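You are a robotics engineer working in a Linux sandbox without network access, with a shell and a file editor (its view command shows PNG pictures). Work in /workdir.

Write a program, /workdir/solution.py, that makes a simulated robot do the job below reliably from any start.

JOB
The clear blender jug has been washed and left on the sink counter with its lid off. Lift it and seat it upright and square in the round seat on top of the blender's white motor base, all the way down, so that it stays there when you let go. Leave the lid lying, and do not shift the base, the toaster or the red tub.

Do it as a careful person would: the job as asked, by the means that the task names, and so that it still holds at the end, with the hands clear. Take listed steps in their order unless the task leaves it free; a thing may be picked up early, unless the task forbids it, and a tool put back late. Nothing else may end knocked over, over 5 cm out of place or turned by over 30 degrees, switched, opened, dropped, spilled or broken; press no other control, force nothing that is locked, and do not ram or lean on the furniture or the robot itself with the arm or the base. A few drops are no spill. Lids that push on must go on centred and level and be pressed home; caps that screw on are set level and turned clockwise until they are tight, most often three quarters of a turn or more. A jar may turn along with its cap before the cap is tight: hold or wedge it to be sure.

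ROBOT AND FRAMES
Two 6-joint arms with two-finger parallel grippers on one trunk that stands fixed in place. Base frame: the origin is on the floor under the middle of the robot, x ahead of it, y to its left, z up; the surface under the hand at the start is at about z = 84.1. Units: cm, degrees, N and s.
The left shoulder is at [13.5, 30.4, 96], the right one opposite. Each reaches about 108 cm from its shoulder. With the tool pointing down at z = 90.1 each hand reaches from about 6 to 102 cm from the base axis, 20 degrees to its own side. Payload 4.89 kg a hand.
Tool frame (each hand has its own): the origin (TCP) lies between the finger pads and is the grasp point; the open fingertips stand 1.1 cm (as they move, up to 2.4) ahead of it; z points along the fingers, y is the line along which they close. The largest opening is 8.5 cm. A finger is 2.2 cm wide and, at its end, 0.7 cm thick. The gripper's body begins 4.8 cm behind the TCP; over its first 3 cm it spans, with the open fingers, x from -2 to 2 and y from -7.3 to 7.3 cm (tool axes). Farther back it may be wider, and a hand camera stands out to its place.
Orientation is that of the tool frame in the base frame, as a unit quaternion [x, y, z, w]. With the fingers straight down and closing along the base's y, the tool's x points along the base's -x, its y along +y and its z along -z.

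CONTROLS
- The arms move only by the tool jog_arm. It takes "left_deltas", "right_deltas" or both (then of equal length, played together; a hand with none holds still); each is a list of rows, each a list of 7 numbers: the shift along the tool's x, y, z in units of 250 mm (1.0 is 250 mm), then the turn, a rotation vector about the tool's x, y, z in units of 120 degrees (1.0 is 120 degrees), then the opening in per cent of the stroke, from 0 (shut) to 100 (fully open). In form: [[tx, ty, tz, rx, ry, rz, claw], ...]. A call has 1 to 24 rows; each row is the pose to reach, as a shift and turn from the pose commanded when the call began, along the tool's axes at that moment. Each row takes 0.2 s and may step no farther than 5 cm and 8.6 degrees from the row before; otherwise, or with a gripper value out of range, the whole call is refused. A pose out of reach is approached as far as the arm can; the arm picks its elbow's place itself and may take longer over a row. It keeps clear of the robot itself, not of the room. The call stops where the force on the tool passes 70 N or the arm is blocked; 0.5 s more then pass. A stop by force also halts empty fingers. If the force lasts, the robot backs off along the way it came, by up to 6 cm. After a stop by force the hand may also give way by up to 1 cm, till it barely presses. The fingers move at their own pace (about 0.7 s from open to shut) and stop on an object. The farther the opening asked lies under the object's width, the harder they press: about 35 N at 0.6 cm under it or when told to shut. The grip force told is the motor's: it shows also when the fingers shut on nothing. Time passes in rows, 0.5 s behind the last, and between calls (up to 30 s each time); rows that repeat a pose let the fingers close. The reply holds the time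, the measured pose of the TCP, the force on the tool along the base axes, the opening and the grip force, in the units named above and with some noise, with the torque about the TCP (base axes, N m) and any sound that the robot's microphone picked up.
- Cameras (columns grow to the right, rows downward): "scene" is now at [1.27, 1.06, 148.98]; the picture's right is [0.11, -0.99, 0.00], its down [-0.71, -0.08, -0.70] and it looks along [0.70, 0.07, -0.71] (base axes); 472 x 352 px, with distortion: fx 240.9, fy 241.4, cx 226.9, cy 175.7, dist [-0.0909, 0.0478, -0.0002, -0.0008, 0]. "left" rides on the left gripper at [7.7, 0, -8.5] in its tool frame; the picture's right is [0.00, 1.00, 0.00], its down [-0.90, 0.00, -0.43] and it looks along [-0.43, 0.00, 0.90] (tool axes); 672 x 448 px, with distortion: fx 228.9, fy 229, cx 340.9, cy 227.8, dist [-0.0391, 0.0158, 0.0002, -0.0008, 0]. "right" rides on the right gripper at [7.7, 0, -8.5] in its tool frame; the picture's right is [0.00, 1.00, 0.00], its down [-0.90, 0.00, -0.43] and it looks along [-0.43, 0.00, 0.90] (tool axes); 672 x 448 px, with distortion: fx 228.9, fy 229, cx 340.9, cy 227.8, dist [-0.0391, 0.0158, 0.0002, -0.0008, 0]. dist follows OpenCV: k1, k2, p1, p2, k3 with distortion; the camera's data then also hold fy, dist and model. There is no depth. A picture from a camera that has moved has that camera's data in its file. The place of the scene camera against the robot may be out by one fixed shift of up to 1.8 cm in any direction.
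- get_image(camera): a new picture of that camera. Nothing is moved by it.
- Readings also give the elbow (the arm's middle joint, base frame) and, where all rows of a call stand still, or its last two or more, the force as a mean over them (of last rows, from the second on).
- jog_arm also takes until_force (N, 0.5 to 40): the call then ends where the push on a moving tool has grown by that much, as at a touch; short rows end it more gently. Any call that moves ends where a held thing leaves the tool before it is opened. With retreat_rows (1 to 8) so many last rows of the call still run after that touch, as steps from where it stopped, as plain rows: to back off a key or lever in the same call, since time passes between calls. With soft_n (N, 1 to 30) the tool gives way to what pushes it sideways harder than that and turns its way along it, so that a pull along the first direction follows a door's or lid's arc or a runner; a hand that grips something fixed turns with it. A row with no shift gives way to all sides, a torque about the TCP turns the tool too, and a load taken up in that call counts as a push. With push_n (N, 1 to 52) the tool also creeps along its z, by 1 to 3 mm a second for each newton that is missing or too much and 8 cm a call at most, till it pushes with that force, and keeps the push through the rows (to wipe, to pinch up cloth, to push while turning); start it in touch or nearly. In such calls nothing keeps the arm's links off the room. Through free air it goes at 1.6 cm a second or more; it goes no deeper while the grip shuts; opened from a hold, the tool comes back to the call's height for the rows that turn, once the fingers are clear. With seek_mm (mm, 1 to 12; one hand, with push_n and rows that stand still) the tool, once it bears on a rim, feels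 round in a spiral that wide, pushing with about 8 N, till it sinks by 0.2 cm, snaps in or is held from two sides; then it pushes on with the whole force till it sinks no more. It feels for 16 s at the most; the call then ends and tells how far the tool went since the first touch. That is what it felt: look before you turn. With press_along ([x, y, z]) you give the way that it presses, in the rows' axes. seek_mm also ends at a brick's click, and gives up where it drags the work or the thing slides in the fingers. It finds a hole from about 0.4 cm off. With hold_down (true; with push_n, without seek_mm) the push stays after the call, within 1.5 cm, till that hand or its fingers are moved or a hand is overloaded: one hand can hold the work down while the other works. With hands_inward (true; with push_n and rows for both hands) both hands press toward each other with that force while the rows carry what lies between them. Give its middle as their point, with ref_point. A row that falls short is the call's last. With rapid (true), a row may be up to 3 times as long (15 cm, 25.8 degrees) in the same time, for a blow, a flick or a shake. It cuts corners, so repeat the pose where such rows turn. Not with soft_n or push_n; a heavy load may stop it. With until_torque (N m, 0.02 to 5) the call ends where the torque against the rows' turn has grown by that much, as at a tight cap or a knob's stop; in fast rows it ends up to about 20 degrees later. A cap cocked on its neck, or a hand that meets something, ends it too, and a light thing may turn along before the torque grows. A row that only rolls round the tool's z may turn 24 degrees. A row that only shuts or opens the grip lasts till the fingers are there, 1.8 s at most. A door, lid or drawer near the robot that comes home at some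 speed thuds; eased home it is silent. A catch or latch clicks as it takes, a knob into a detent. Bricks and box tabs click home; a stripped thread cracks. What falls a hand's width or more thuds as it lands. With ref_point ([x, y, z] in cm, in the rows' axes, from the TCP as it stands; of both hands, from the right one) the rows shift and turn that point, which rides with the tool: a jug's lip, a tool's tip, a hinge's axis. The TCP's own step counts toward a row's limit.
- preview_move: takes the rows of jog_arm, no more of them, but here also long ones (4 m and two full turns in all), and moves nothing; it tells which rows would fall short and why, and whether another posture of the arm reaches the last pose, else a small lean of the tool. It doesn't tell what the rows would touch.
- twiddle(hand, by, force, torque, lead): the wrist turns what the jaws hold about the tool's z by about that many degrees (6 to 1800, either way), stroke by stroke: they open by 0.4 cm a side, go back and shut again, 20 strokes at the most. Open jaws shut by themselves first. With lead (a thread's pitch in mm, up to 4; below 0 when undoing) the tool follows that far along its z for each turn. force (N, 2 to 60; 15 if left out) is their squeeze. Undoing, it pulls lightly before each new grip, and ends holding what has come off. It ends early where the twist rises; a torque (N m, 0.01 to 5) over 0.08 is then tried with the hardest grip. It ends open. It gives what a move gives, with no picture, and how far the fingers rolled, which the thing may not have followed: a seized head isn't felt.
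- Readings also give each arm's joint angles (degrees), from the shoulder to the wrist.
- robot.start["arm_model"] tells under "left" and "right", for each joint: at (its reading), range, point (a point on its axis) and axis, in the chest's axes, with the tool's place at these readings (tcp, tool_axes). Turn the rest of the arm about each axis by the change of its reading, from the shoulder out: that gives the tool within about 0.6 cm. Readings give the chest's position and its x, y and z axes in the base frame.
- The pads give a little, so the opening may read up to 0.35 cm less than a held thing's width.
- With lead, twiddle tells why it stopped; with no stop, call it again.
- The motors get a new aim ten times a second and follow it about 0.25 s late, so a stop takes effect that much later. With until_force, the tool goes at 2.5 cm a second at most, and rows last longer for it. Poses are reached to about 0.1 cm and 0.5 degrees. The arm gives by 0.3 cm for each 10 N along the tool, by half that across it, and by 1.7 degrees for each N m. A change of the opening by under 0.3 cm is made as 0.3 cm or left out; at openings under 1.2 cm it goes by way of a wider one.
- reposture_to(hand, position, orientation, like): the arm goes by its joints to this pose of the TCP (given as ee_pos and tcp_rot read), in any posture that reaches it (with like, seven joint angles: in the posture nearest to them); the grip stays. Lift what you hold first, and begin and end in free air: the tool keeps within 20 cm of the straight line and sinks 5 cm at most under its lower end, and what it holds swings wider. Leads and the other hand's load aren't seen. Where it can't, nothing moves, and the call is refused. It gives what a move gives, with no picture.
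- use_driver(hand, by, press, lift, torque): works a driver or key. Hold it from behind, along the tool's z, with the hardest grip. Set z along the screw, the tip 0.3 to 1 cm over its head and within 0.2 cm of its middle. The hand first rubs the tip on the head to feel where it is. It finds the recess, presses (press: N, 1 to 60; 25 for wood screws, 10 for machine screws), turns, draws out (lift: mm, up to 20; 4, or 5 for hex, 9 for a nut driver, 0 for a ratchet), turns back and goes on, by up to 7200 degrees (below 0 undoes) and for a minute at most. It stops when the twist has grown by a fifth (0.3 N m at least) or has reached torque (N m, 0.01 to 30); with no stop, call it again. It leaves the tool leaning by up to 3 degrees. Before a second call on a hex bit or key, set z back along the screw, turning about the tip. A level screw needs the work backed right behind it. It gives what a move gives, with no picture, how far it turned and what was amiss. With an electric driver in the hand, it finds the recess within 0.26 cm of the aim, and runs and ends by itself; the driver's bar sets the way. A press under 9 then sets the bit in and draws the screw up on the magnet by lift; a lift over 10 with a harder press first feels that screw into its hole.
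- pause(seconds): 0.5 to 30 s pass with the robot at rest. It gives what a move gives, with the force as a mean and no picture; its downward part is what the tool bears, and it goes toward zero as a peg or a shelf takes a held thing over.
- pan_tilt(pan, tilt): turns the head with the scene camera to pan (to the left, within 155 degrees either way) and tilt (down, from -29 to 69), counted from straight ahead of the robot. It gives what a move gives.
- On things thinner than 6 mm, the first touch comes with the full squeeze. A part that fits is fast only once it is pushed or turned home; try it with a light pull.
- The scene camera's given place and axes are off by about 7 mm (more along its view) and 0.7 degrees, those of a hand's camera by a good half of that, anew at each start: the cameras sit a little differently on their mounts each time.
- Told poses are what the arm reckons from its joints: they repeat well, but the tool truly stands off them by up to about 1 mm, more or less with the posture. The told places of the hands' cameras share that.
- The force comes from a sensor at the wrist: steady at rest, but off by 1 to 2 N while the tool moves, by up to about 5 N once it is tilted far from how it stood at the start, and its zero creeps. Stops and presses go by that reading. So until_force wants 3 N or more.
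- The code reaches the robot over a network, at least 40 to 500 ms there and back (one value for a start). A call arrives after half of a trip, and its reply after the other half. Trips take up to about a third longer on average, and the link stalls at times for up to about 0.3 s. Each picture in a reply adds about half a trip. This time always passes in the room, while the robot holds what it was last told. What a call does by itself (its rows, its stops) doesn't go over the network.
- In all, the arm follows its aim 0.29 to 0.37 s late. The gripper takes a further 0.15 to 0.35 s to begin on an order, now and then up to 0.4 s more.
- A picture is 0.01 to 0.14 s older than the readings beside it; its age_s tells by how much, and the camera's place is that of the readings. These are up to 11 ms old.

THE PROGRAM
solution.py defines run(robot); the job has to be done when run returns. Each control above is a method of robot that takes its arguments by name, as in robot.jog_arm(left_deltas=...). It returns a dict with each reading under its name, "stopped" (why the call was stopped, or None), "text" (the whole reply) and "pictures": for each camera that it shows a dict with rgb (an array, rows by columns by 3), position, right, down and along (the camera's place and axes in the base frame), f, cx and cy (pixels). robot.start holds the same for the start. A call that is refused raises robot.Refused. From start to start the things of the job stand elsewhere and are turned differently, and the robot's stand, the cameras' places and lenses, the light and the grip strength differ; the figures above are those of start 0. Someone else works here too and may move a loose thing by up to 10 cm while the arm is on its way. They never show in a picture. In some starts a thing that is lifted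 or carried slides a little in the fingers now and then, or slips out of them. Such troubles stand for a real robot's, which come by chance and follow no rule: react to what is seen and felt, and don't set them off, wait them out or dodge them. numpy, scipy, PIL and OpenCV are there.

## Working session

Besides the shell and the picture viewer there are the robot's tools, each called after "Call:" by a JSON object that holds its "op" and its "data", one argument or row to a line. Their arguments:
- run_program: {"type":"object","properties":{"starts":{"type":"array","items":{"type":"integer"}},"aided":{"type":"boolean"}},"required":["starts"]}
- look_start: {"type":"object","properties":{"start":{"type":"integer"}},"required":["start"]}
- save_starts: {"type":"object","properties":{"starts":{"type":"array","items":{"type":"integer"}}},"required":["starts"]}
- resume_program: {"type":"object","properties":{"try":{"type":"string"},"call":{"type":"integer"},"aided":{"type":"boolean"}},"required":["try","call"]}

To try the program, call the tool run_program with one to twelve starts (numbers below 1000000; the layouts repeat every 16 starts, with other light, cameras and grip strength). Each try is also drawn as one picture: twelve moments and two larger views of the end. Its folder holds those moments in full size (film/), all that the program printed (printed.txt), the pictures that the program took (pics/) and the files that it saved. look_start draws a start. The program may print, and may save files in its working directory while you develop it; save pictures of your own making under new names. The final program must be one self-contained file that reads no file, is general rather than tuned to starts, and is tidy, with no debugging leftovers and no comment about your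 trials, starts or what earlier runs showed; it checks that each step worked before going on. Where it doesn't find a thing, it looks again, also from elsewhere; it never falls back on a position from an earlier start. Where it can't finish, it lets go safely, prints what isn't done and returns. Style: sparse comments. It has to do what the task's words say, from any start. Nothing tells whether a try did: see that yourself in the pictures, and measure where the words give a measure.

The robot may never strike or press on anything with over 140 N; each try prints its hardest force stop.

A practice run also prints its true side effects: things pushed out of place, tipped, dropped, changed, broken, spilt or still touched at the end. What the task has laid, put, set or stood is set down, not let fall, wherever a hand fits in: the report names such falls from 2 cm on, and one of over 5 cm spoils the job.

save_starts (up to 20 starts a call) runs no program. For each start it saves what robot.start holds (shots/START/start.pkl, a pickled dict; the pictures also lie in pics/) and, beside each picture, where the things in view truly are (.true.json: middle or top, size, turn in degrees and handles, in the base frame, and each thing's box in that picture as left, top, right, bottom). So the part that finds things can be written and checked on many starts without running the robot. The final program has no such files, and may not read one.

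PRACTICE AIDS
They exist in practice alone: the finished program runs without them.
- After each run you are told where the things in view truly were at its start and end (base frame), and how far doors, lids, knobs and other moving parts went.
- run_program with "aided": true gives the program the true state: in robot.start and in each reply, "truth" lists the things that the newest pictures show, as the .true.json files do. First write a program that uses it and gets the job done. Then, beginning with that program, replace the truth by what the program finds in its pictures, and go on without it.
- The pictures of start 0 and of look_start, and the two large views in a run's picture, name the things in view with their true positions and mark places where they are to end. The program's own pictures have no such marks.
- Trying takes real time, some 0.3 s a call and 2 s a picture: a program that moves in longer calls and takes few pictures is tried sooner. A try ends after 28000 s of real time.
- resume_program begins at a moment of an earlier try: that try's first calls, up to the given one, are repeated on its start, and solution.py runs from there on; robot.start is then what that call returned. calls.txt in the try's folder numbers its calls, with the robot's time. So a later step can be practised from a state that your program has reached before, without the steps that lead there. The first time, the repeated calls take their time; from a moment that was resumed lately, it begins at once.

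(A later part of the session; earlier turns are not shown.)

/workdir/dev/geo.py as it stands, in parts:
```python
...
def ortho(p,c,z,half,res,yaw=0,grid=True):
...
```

Call:
{"op": "run_program", "data": {
  "starts": [0,1,2,3],
  "aided": true
}}

```text
start 0: the program ran to its end; ended at 63 s after 47 calls; force stops 1, the hardest at 73 N; side effects: none; picture: runs/005_start0/film.png
truly, at the start (base frame, cm): blender jug middle [36.4, 8.2, 94.9], turned -95.0 degrees; blender seat top [70.9, 46.5, 97.6], turned -25.0 degrees; red tub lid middle [67.4, 7.0, 100.8], turned 0.0 degrees; toaster lever middle [55.0, 25.7, 96.0], slid to -0.0 (shut 0.0, open 6.8); toaster browning dial middle [51.0, 20.2, 87.5], turned to 100.0 degrees (shut 0.0, open 250.0); blender plug middle [45.4, 52.3, 86.7], turned -9.0 degrees; red tub middle [67.4, 7.0, 92.4], turned 0.0 degrees; blender cord middle [45.0, 44.7, 84.7]; toaster cancel button middle [48.5, 25.6, 87.5], slid to -0.0 (shut 0.0, open 0.2); toaster middle [57.6, 27.1, 92.6], turned -62.0 degrees
truly, at the end (base frame, cm): blender jug middle [34.3, 45.5, 91.5], turned -94.0 degrees; blender seat top [70.9, 46.5, 97.6], turned -25.0 degrees; tissue pack middle [41.5, -36.0, 87.9], turned -8.0 degrees; blender middle [70.9, 46.4, 91.6], turned -25.0 degrees; toaster lever middle [55.0, 25.7, 96.0], slid to -0.0 (shut 0.0, open 6.8); blender dial middle [67.1, 38.4, 89.6], turned to 0.0 degrees (shut 0.0, open 120.0); toaster middle [57.6, 27.1, 92.6], turned -62.0 degrees
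truly, parts that move: toaster lever slides from 0 (shut) to 68 (open) mm: -0 at the start, -0 to -0 on the way, -0 at the end; toaster browning dial turns from 0 (shut) to 250 (open) degrees: 100 at the start, 100 to 100 on the way, 100 at the end; toaster cancel button slides from 0 (shut) to 2 (open) mm: -0 at the start, -0 to -0 on the way, -0 at the end; blender dial turns from 0 (shut) to 120 (open) degrees: 0 at the start, 0 to 0 on the way, 0 at the end
[-12.8, 5.4, 0.0, 82.3, 101.3, 105.5, -118.8] [ 0.01165949 -0.01139644 -0.02644224]
rho 54 phi 211.0
at 26.6 [36.4, 8.2, 94.9] -95.0 0 [84.1, 105.6] 4.24 [0.0, 0.4, 0.5] [-0.09, 0.07, 0.04] [30.91, 7.06, 103.57]
shut 30.3 [36.4, 8.2, 94.9] -95.0 0 [84.1, 105.7] 0.36 [-1.0, -0.1, 0.5] [-0.07, 0.03, 0.06] [30.89, 7.05, 103.57]
up3 34.2 [36.2, 8.2, 95.5] -95.0 2 [84.3, 106.7] 0.4 [0.5, 0.6, -1.0] [-0.25, 0.5, 0.03] [30.87, 7.01, 106.59]
up19 38.1 [36.3, 8.4, 111.4] -95.0 2 [100.4, 122.4] 0.4 [0.4, 0.1, -7.0] [-0.2, 0.5, 0.02] [30.93, 7.02, 122.83]
near 44.5 [57.5, 41.8, 110.0] -140.0 4 [98.5, 121.4] 0.43 [-0.1, -0.6, -7.1] [0.18, 0.41, 0.03] [52.48, 44.23, 122.08]
over 48.7 [64.1, 44.5, 109.9] -141.0 27 [95.0, 124.8] 1.0 [-4.1, 2.5, 46.2] [-0.19, 0.72, -0.08] [64.18, 48.16, 122.75]
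STOP stopped in row 3 (left hand): the force on the tool passed its limit at 73 N (the readings are from after the stop); the commanded pose is now the measured one
STOP stopped in row 3 (left hand): the force on the tool changed by as much as was asked; the commanded pose now lies on the row's line, as far along as the tool got
touch 52.7 [64.2, 44.6, 109.9] -141.0 27 [95.0, 124.9] 1.08 [-2.4, -0.9, -6.2] [0.32, 0.6, -0.04] [64.27, 48.34, 122.68]
more 54.9 [64.2, 44.6, 109.9] -140.0 27 [95.0, 124.9] 1.03 [-1.6, 1.0, 2.1] [0.43, 0.46, -0.01] [64.22, 48.33, 122.68]
open 59.6 [62.6, 44.0, 109.7] -156.0 21 [95.4, 124.0] 2.56 [-0.4, -0.4, -0.7] [0.1, 0.02, 0.02] [64.1, 48.33, 122.71]
away 62.8 [34.3, 45.5, 91.5] -94.0 85 [80.0, 103.0] 2.56 [0.2, -0.4, -0.8] [0.08, 0.03, 0.03] [63.05, 46.23, 128.88]

start 1: the program ran to its end; ended at 62 s after 47 calls; force stops 0; side effects: none; picture: runs/005_start1/film.png
truly, at the start (base frame, cm): blender jug middle [47.0, 28.7, 94.9], turned -109.0 degrees; blender seat top [90.9, 61.5, 97.6], turned -25.0 degrees
truly, at the end (base frame, cm): blender jug middle [89.4, 59.9, 108.4], turned -141.0 degrees; blender seat top [90.9, 61.5, 97.6], turned -25.0 degrees; blender middle [90.9, 61.4, 91.6], turned -25.0 degrees; blender dial middle [87.1, 53.4, 89.6], turned to 0.0 degrees (shut 0.0, open 120.0); toaster lever middle [75.0, 40.7, 96.0], slid to -0.0 (shut 0.0, open 6.8); toaster middle [77.6, 42.1, 92.6], turned -62.0 degrees; blender plug middle [65.4, 67.3, 86.7], turned -9.0 degrees; blender cord middle [65.0, 59.7, 84.7]; toaster cancel button middle [68.5, 40.6, 87.5], slid to -0.0 (shut 0.0, open 0.2)
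truly, parts that move: toaster lever slides from 0 (shut) to 68 (open) mm: -0 at the start, -0 to -0 on the way, -0 at the end; toaster cancel button slides from 0 (shut) to 2 (open) mm: -0 at the start, -0 to -0 on the way, -0 at the end; toaster browning dial turns from 0 (shut) to 250 (open) degrees: 100 at the start, 100 to 100 on the way, 100 at the end; blender dial turns from 0 (shut) to 120 (open) degrees: 0 at the start, 0 to 0 on the way, 0 at the end
[-20.7, 40.1, 0.0, 33.5, 89.1, 103.4, -126.8] [ 0.01165949  0.05860356 -0.00644224]
rho 54 phi 197.0
at 26.8 [47.0, 28.7, 94.9] -109.0 0 [84.1, 105.6] 4.25 [0.5, 1.5, 0.9] [-0.25, 0.11, 0.04] [41.38, 28.97, 103.64]
shut 30.5 [47.1, 28.7, 94.9] -109.0 0 [84.1, 105.7] 0.35 [-1.4, 1.5, 0.9] [-0.28, 0.04, 0.03] [41.35, 28.97, 103.63]
up3 33.4 [46.9, 28.6, 97.7] -109.0 1 [86.7, 108.7] 0.35 [-0.1, 0.8, -7.0] [-0.16, 0.44, 0.0] [41.38, 28.9, 106.54]
up19 37.0 [46.9, 28.7, 113.8] -109.0 1 [102.8, 124.8] 0.35 [-0.2, 1.1, -6.7] [-0.24, 0.41, -0.02] [41.32, 28.95, 122.56]
near 42.5 [77.3, 56.0, 113.4] -141.0 0 [102.6, 124.3] 0.35 [-0.2, 1.0, -6.6] [0.03, 0.45, -0.01] [72.47, 59.26, 122.06]
over 46.6 [89.3, 60.0, 111.4] -141.0 0 [100.6, 122.3] 0.35 [-0.2, 1.1, -6.9] [0.02, 0.42, -0.02] [84.46, 63.23, 120.07]
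STOP stopped in row 9 (left hand): the force on the tool changed by as much as was asked; the commanded pose now lies on the row's line, as far along as the tool got
touch 51.4 [89.3, 59.9, 108.4] -141.0 0 [97.5, 119.3] 0.35 [0.4, 0.5, -5.5] [0.17, 0.51, 0.03] [84.42, 63.18, 117.05]
more 53.5 [89.2, 59.9, 108.4] -141.0 1 [97.5, 119.3] 0.35 [-0.1, 1.0, 2.1] [-0.17, 0.34, -0.01] [84.37, 63.16, 117.04]
open 58.3 [89.4, 59.9, 108.4] -141.0 0 [97.6, 119.1] 2.6 [0.1, 1.3, -0.4] [-0.17, 0.06, -0.02] [84.37, 63.19, 117.04]
away 61.4 [89.4, 59.9, 108.4] -141.0 0 [97.6, 119.1] 2.6 [0.4, 1.4, -0.5] [-0.18, 0.1, -0.02] [83.19, 61.07, 123.22]

start 2: the program ran to its end; ended at 63 s after 47 calls; force stops 0; side effects: none; picture: runs/005_start2/film.png
truly, at the start (base frame, cm): blender jug middle [52.9, 31.8, 94.9], turned 88.0 degrees; blender seat top [90.9, 56.5, 97.6], turned -25.0 degrees; blender plug middle [65.4, 62.3, 86.7], turned -9.0 degrees; blender cord middle [65.0, 54.7, 84.7]
truly, at the end (base frame, cm): blender jug middle [91.7, 58.8, 108.4], turned 75.0 degrees; blender seat top [90.9, 56.5, 97.6], turned -25.0 degrees; blender middle [90.9, 56.4, 91.6], turned -25.0 degrees; blender dial middle [87.1, 48.4, 89.6], turned to 0.0 degrees (shut 0.0, open 120.0); toaster lever middle [75.0, 35.7, 96.0], slid to -0.0 (shut 0.0, open 6.8); toaster middle [77.6, 37.1, 92.6], turned -62.0 degrees; blender plug middle [65.4, 62.3, 86.7], turned -9.0 degrees; blender cord middle [65.0, 54.7, 84.7]; toaster cancel button middle [68.5, 35.6, 87.5], slid to -0.0 (shut 0.0, open 0.2)
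truly, parts that move: toaster lever slides from 0 (shut) to 68 (open) mm: -0 at the start, -0 to -0 on the way, -0 at the end; blender dial turns from 0 (shut) to 120 (open) degrees: 0 at the start, 0 to 0 on the way, 0 at the end; toaster cancel button slides from 0 (shut) to 2 (open) mm: -0 at the start, -0 to -0 on the way, -0 at the end; toaster browning dial turns from 0 (shut) to 250 (open) degrees: 100 at the start, 100 to 100 on the way, 100 at the end
[-16.9, 38.4, 0.0, 36.1, 89.2, 104.6, -122.8] [ 0.02165949 -0.04139644  0.03355776]
rho -90 phi 178.0
at 27.6 [52.9, 31.8, 94.9] 88.0 0 [84.1, 105.6] 4.32 [-0.1, 0.2, -0.2] [-0.01, 0.0, -0.01] [46.16, 29.73, 103.61]
shut 31.4 [52.9, 31.8, 94.9] 88.0 0 [84.1, 105.7] 0.36 [-1.4, -0.9, 0.0] [0.0, 0.07, -0.06] [46.14, 29.71, 103.6]
up3 34.4 [52.8, 31.9, 97.8] 88.0 1 [86.8, 108.7] 0.4 [0.3, -0.1, -7.2] [-0.02, 0.51, -0.01] [46.18, 29.76, 106.61]
up19 38.2 [52.8, 31.9, 113.8] 88.0 1 [102.8, 124.7] 0.4 [-0.2, -0.6, -7.4] [0.04, 0.4, -0.01] [46.13, 29.73, 122.59]
near 43.5 [79.7, 54.7, 113.5] 75.0 1 [102.6, 124.4] 0.4 [0.0, 0.0, -7.6] [0.07, 0.45, -0.03] [72.46, 54.18, 122.11]
over 47.7 [91.6, 58.8, 111.5] 75.0 1 [100.6, 122.3] 0.4 [-0.5, -0.4, -7.6] [0.13, 0.41, -0.02] [84.38, 58.23, 120.09]
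STOP stopped in row 8 (left hand): the force on the tool changed by as much as was asked; the commanded pose now lies on the row's line, as far along as the tool got
touch 52.6 [91.6, 58.8, 108.4] 75.0 1 [97.5, 119.3] 0.4 [-0.3, -0.2, -4.8] [0.07, 0.47, -0.01] [84.41, 58.24, 117.06]
more 54.9 [91.6, 58.7, 108.4] 75.0 1 [97.5, 119.3] 0.4 [0.2, 0.7, 2.3] [0.09, 0.14, 0.02] [84.42, 58.2, 117.06]
open 59.8 [91.7, 58.8, 108.4] 75.0 0 [97.6, 119.1] 2.6 [-0.5, -0.2, -0.2] [0.04, -0.05, -0.03] [84.42, 58.22, 117.06]
away 63.0 [91.7, 58.8, 108.4] 75.0 0 [97.6, 119.1] 2.6 [-0.2, -0.1, -1.0] [0.06, -0.04, -0.03] [83.26, 56.07, 123.28]

start 3: the program ran to its end; ended at 64 s after 47 calls; force stops 0; side effects: none; picture: runs/005_start3/film.png
truly, at the start (base frame, cm): blender jug middle [52.3, 20.5, 94.9], turned 48.0 degrees; blender seat top [90.9, 56.5, 97.6], turned -25.0 degrees
truly, at the end (base frame, cm): blender jug middle [91.6, 58.6, 108.4], turned 75.0 degrees; blender seat top [90.9, 56.5, 97.6], turned -25.0 degrees; blender middle [90.9, 56.4, 91.6], turned -25.0 degrees; blender dial middle [87.1, 48.4, 89.6], turned to 0.0 degrees (shut 0.0, open 120.0); toaster lever middle [75.0, 35.7, 96.0], slid to -0.0 (shut 0.0, open 6.8); toaster middle [77.6, 37.1, 92.6], turned -62.0 degrees; blender plug middle [65.4, 62.3, 86.7], turned -9.0 degrees; blender cord middle [65.0, 54.7, 84.7]; toaster cancel button middle [68.5, 35.6, 87.5], slid to -0.0 (shut 0.0, open 0.2)
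truly, parts that move: toaster lever slides from 0 (shut) to 68 (open) mm: -0 at the start, -0 to -0 on the way, -0 at the end; toaster cancel button slides from 0 (shut) to 2 (open) mm: -0 at the start, -0 to -0 on the way, -0 at the end; toaster browning dial turns from 0 (shut) to 250 (open) degrees: 100 at the start, 100 to 100 on the way, 100 at the end; blender dial turns from 0 (shut) to 120 (open) degrees: 0 at the start, 0 to 0 on the way, 0 at the end
[-17.1, 38.3, 0.0, 36.4, 89.4, 104.3, -123.1] [ 0.01165949  0.03860356 -0.03644224]
rho -90 phi 138.0
at 27.7 [52.3, 20.5, 94.9] 48.0 0 [84.1, 105.6] 4.24 [0.3, 0.7, 0.6] [-0.13, 0.08, 0.0] [45.76, 23.29, 103.6]
shut 31.4 [52.3, 20.6, 94.9] 48.0 0 [84.1, 105.6] 0.36 [0.8, 0.0, 0.6] [-0.19, -0.06, -0.08] [45.78, 23.28, 103.61]
up3 34.6 [52.2, 20.7, 97.6] 48.0 1 [86.7, 108.6] 0.4 [-0.4, 0.7, -6.8] [0.12, 0.33, -0.04] [45.79, 23.31, 106.51]
up19 38.5 [52.2, 20.8, 113.6] 48.0 1 [102.7, 124.6] 0.4 [-0.5, 1.0, -6.7] [0.07, 0.32, -0.08] [45.78, 23.32, 122.55]
near 44.1 [79.6, 54.7, 112.4] 75.0 1 [101.5, 123.3] 0.4 [-0.4, -0.1, -6.8] [0.07, 0.4, -0.02] [72.46, 54.25, 122.0]
over 48.5 [91.5, 58.6, 110.4] 75.0 1 [99.5, 121.3] 0.4 [0.0, 0.3, -6.5] [-0.02, 0.47, -0.01] [84.38, 58.22, 120.0]
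STOP stopped in row 5 (left hand): the force on the tool changed by as much as was asked; the commanded pose now lies on the row's line, as far along as the tool got
touch 52.8 [91.6, 58.7, 108.4] 75.0 1 [97.5, 119.3] 0.4 [0.5, 0.3, -4.7] [0.08, 0.42, 0.03] [84.4, 58.23, 117.98]
more 55.2 [91.5, 58.7, 108.4] 75.0 1 [97.5, 119.3] 0.36 [-0.8, -0.4, 2.9] [0.14, 0.31, 0.03] [84.32, 58.23, 117.94]
open 60.4 [91.6, 58.6, 108.4] 75.0 0 [97.6, 119.1] 2.6 [0.0, 0.2, 0.1] [-0.05, 0.01, -0.01] [84.32, 58.26, 117.95]
away 63.8 [91.6, 58.6, 108.4] 75.0 0 [97.6, 119.1] 2.6 [0.0, 0.4, -0.1] [-0.06, 0.0, -0.02] [83.13, 56.1, 124.18]
```

```bash
cd /workdir; python3 - <<'E'
import pickle,cv2,numpy as np,glob
rows=[]
for r,tags in [('005_start0',['seat','pre7','at','up3','up19','near']),('005_start2',['seat','at','up19','over','touch','away']),('005_start1',['mid2','pre14','up19','over','touch','away'])]:
    S=pickle.load(open(f'runs/{r}/shots.pkl','rb')); D={s[0]:s for s in S}
    rows.append(np.hstack([cv2.resize(D[t][1]['rgb'][100:330,270:490,::-1],None,fx=1.5,fy=1.5,interpolation=cv2.INTER_CUBIC) for t in tags]))
cv2.imwrite('dev/m.png',np.vstack(rows))
E
```

```text
(no output)
```

View /workdir/dev/m.png

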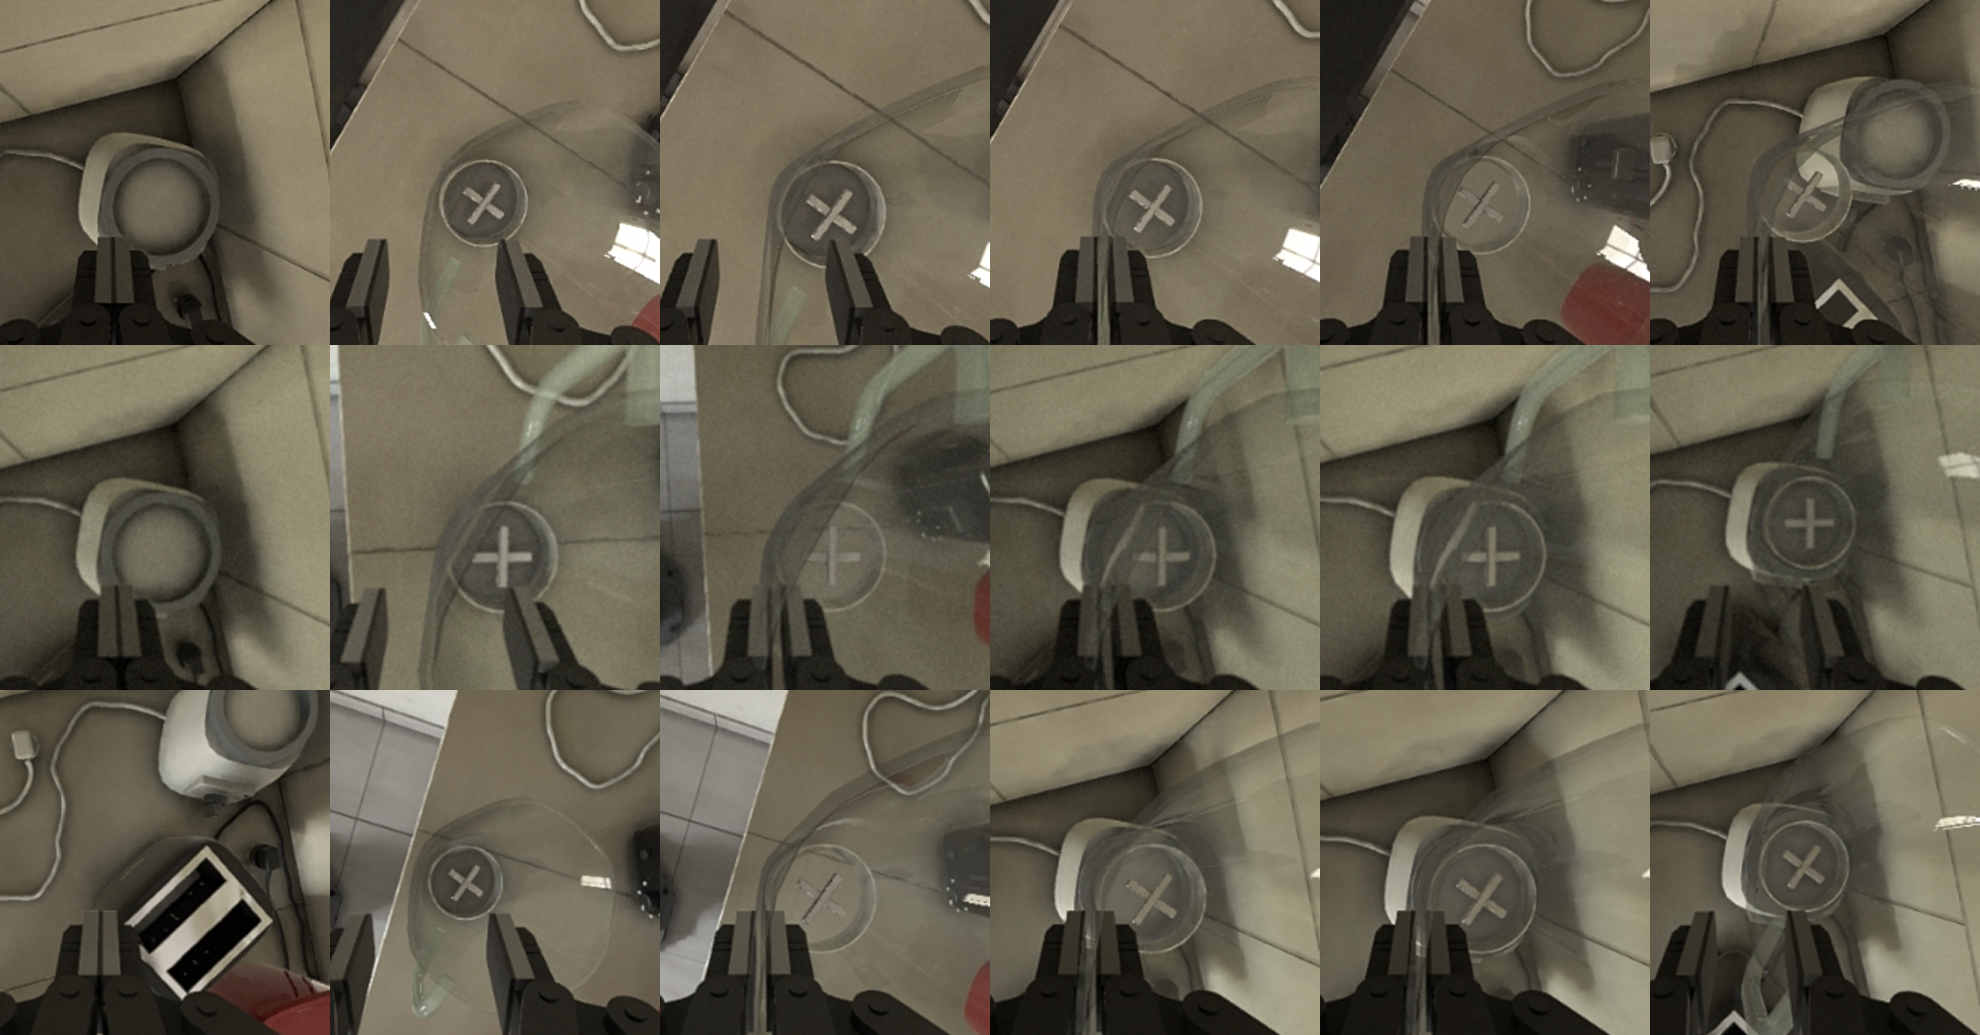

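Call:
{"op": "save_starts", "data": {
  "starts": [16,17,18,19,20,21,22,23,24,25,26,27,28,29,30,31,32,33,34,35]
}}

```text
shots/16: start.pkl, pics/000_scene.true.json, pics/000_right.true.json, pics/000_left.true.json
shots/17: start.pkl, pics/000_scene.true.json, pics/000_right.true.json, pics/000_left.true.json
shots/18: start.pkl, pics/000_scene.true.json, pics/000_right.true.json, pics/000_left.true.json
shots/19: start.pkl, pics/000_scene.true.json, pics/000_right.true.json, pics/000_left.true.json
shots/20: start.pkl, pics/000_scene.true.json, pics/000_right.true.json, pics/000_left.true.json
shots/21: start.pkl, pics/000_scene.true.json, pics/000_right.true.json, pics/000_left.true.json
shots/22: start.pkl, pics/000_scene.true.json, pics/000_right.true.json, pics/000_left.true.json
shots/23: start.pkl, pics/000_scene.true.json, pics/000_right.true.json, pics/000_left.true.json
shots/24: start.pkl, pics/000_scene.true.json, pics/000_right.true.json, pics/000_left.true.json
shots/25: start.pkl, pics/000_scene.true.json, pics/000_right.true.json, pics/000_left.true.json
shots/26: start.pkl, pics/000_scene.true.json, pics/000_right.true.json, pics/000_left.true.json
shots/27: start.pkl, pics/000_scene.true.json, pics/000_right.true.json, pics/000_left.true.json
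shots/28: start.pkl, pics/000_scene.true.json, pics/000_right.true.json, pics/000_left.true.json
shots/29: start.pkl, pics/000_scene.true.json, pics/000_right.true.json, pics/000_left.true.json
shots/30: start.pkl, pics/000_scene.true.json, pics/000_right.true.json, pics/000_left.true.json
shots/31: start.pkl, pics/000_scene.true.json, pics/000_right.true.json, pics/000_left.true.json
shots/32: start.pkl, pics/000_scene.true.json, pics/000_right.true.json, pics/000_left.true.json
shots/33: start.pkl, pics/000_scene.true.json, pics/000_right.true.json, pics/000_left.true.json
shots/34: start.pkl, pics/000_scene.true.json, pics/000_right.true.json, pics/000_left.true.json
shots/35: start.pkl, pics/000_scene.true.json, pics/000_right.true.json, pics/000_left.true.json
```

Call:
{"op": "save_starts", "data": {
  "starts": [36,37,38,39,40,41,42,43,44,45,46,47,48,49,50,51,52,53,54,55]
}}

```text
shots/36: start.pkl, pics/000_scene.true.json, pics/000_right.true.json, pics/000_left.true.json
shots/37: start.pkl, pics/000_scene.true.json, pics/000_right.true.json, pics/000_left.true.json
shots/38: start.pkl, pics/000_scene.true.json, pics/000_right.true.json, pics/000_left.true.json
shots/39: start.pkl, pics/000_scene.true.json, pics/000_right.true.json, pics/000_left.true.json
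shots/40: start.pkl, pics/000_scene.true.json, pics/000_right.true.json, pics/000_left.true.json
shots/41: start.pkl, pics/000_scene.true.json, pics/000_right.true.json, pics/000_left.true.json
shots/42: start.pkl, pics/000_scene.true.json, pics/000_right.true.json, pics/000_left.true.json
shots/43: start.pkl, pics/000_scene.true.json, pics/000_right.true.json, pics/000_left.true.json
shots/44: start.pkl, pics/000_scene.true.json, pics/000_right.true.json, pics/000_left.true.json
shots/45: start.pkl, pics/000_scene.true.json, pics/000_right.true.json, pics/000_left.true.json
shots/46: start.pkl, pics/000_scene.true.json, pics/000_right.true.json, pics/000_left.true.json
shots/47: start.pkl, pics/000_scene.true.json, pics/000_right.true.json, pics/000_left.true.json
shots/48: start.pkl, pics/000_scene.true.json, pics/000_right.true.json, pics/000_left.true.json
shots/49: start.pkl, pics/000_scene.true.json, pics/000_right.true.json, pics/000_left.true.json
shots/50: start.pkl, pics/000_scene.true.json, pics/000_right.true.json, pics/000_left.true.json
shots/51: start.pkl, pics/000_scene.true.json, pics/000_right.true.json, pics/000_left.true.json
shots/52: start.pkl, pics/000_scene.true.json, pics/000_right.true.json, pics/000_left.true.json
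shots/53: start.pkl, pics/000_scene.true.json, pics/000_right.true.json, pics/000_left.true.json
shots/54: start.pkl, pics/000_scene.true.json, pics/000_right.true.json, pics/000_left.true.json
shots/55: start.pkl, pics/000_scene.true.json, pics/000_right.true.json, pics/000_left.true.json
```

```bash
cd /workdir; cat >> dev/geo.py <<'E'
import json,glob,os
def load_start(s):
    st=pickle.load(open(f'/workdir/shots/{s}/start.pkl','rb')); T={}
    for c in ['scene','left','right']:
        for t in json.load(open(f'/workdir/shots/{s}/pics/000_{c}.true.json'))['things']: T[t['name']]=t
    return st,T
def axis_of(j,off=2.3):
    y=np.radians(j['yaw']); return np.array(j['centre'][:2])-off*np.array([np.cos(y),np.sin(y)])
E
python3 - <<'E'
import sys; sys.path.insert(0,'dev')
from geo import *
for s in [0,16,32,48,1,17,33,49,10,26,42]:
    st,T=load_start(s); print(s,T['blender jug']['centre'],T['blender jug']['yaw'],T['blender seat']['top'],st['left_ee_pos'])
rows=[]
for cam,what in [('scene',0),('left',0),('right',0),('scene',1),('left',1),('right',1)]:
    r=[]
    for s in range(16,28):
        st,T=load_start(s); p=st['pictures'][cam]
        r.append(ortho(p,T['blender seat']['top'],99.1,10,8,grid=False) if what==0 else ortho(p,axis_of(T['blender jug']),86.7,8,10,np.radians(T['blender jug']['yaw']),grid=False))
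    rows.append(np.hstack(r))
cv2.imwrite('dev/m.png',np.vstack(rows))
E
```

```text
0 [36.4, 8.2, 94.9] -95.0 [70.9, 46.5, 97.6] [34.29, 44.35, 125.66]
16 [36.4, 8.2, 94.9] -95.0 [70.9, 46.5, 97.6] [38.13, 41.06, 122.9]
32 [36.4, 8.2, 94.9] -95.0 [70.9, 46.5, 97.6] [39.45, 39.83, 120.89]
48 [36.4, 8.2, 94.9] -95.0 [70.9, 46.5, 97.6] [37.47, 41.72, 121.27]
1 [47.0, 28.7, 94.9] -109.0 [90.9, 61.5, 97.6] [33.78, 44.73, 126.91]
17 [47.0, 28.7, 94.9] -109.0 [90.9, 61.5, 97.6] [37.54, 41.56, 124.39]
33 [47.0, 28.7, 94.9] -109.0 [90.9, 61.5, 97.6] [43.0, 46.18, 119.71]
49 [47.0, 28.7, 94.9] -109.0 [90.9, 61.5, 97.6] [41.28, 45.71, 122.67]
10 [29.3, 10.7, 94.9] 27.0 [70.9, 46.5, 97.6] [39.44, 39.84, 124.67]
26 [29.3, 10.7, 94.9] 27.0 [70.9, 46.5, 97.6] [26.94, 39.08, 123.04]
42 [29.3, 10.7, 94.9] 27.0 [70.9, 46.5, 97.6] [32.02, 46.04, 119.59]
```

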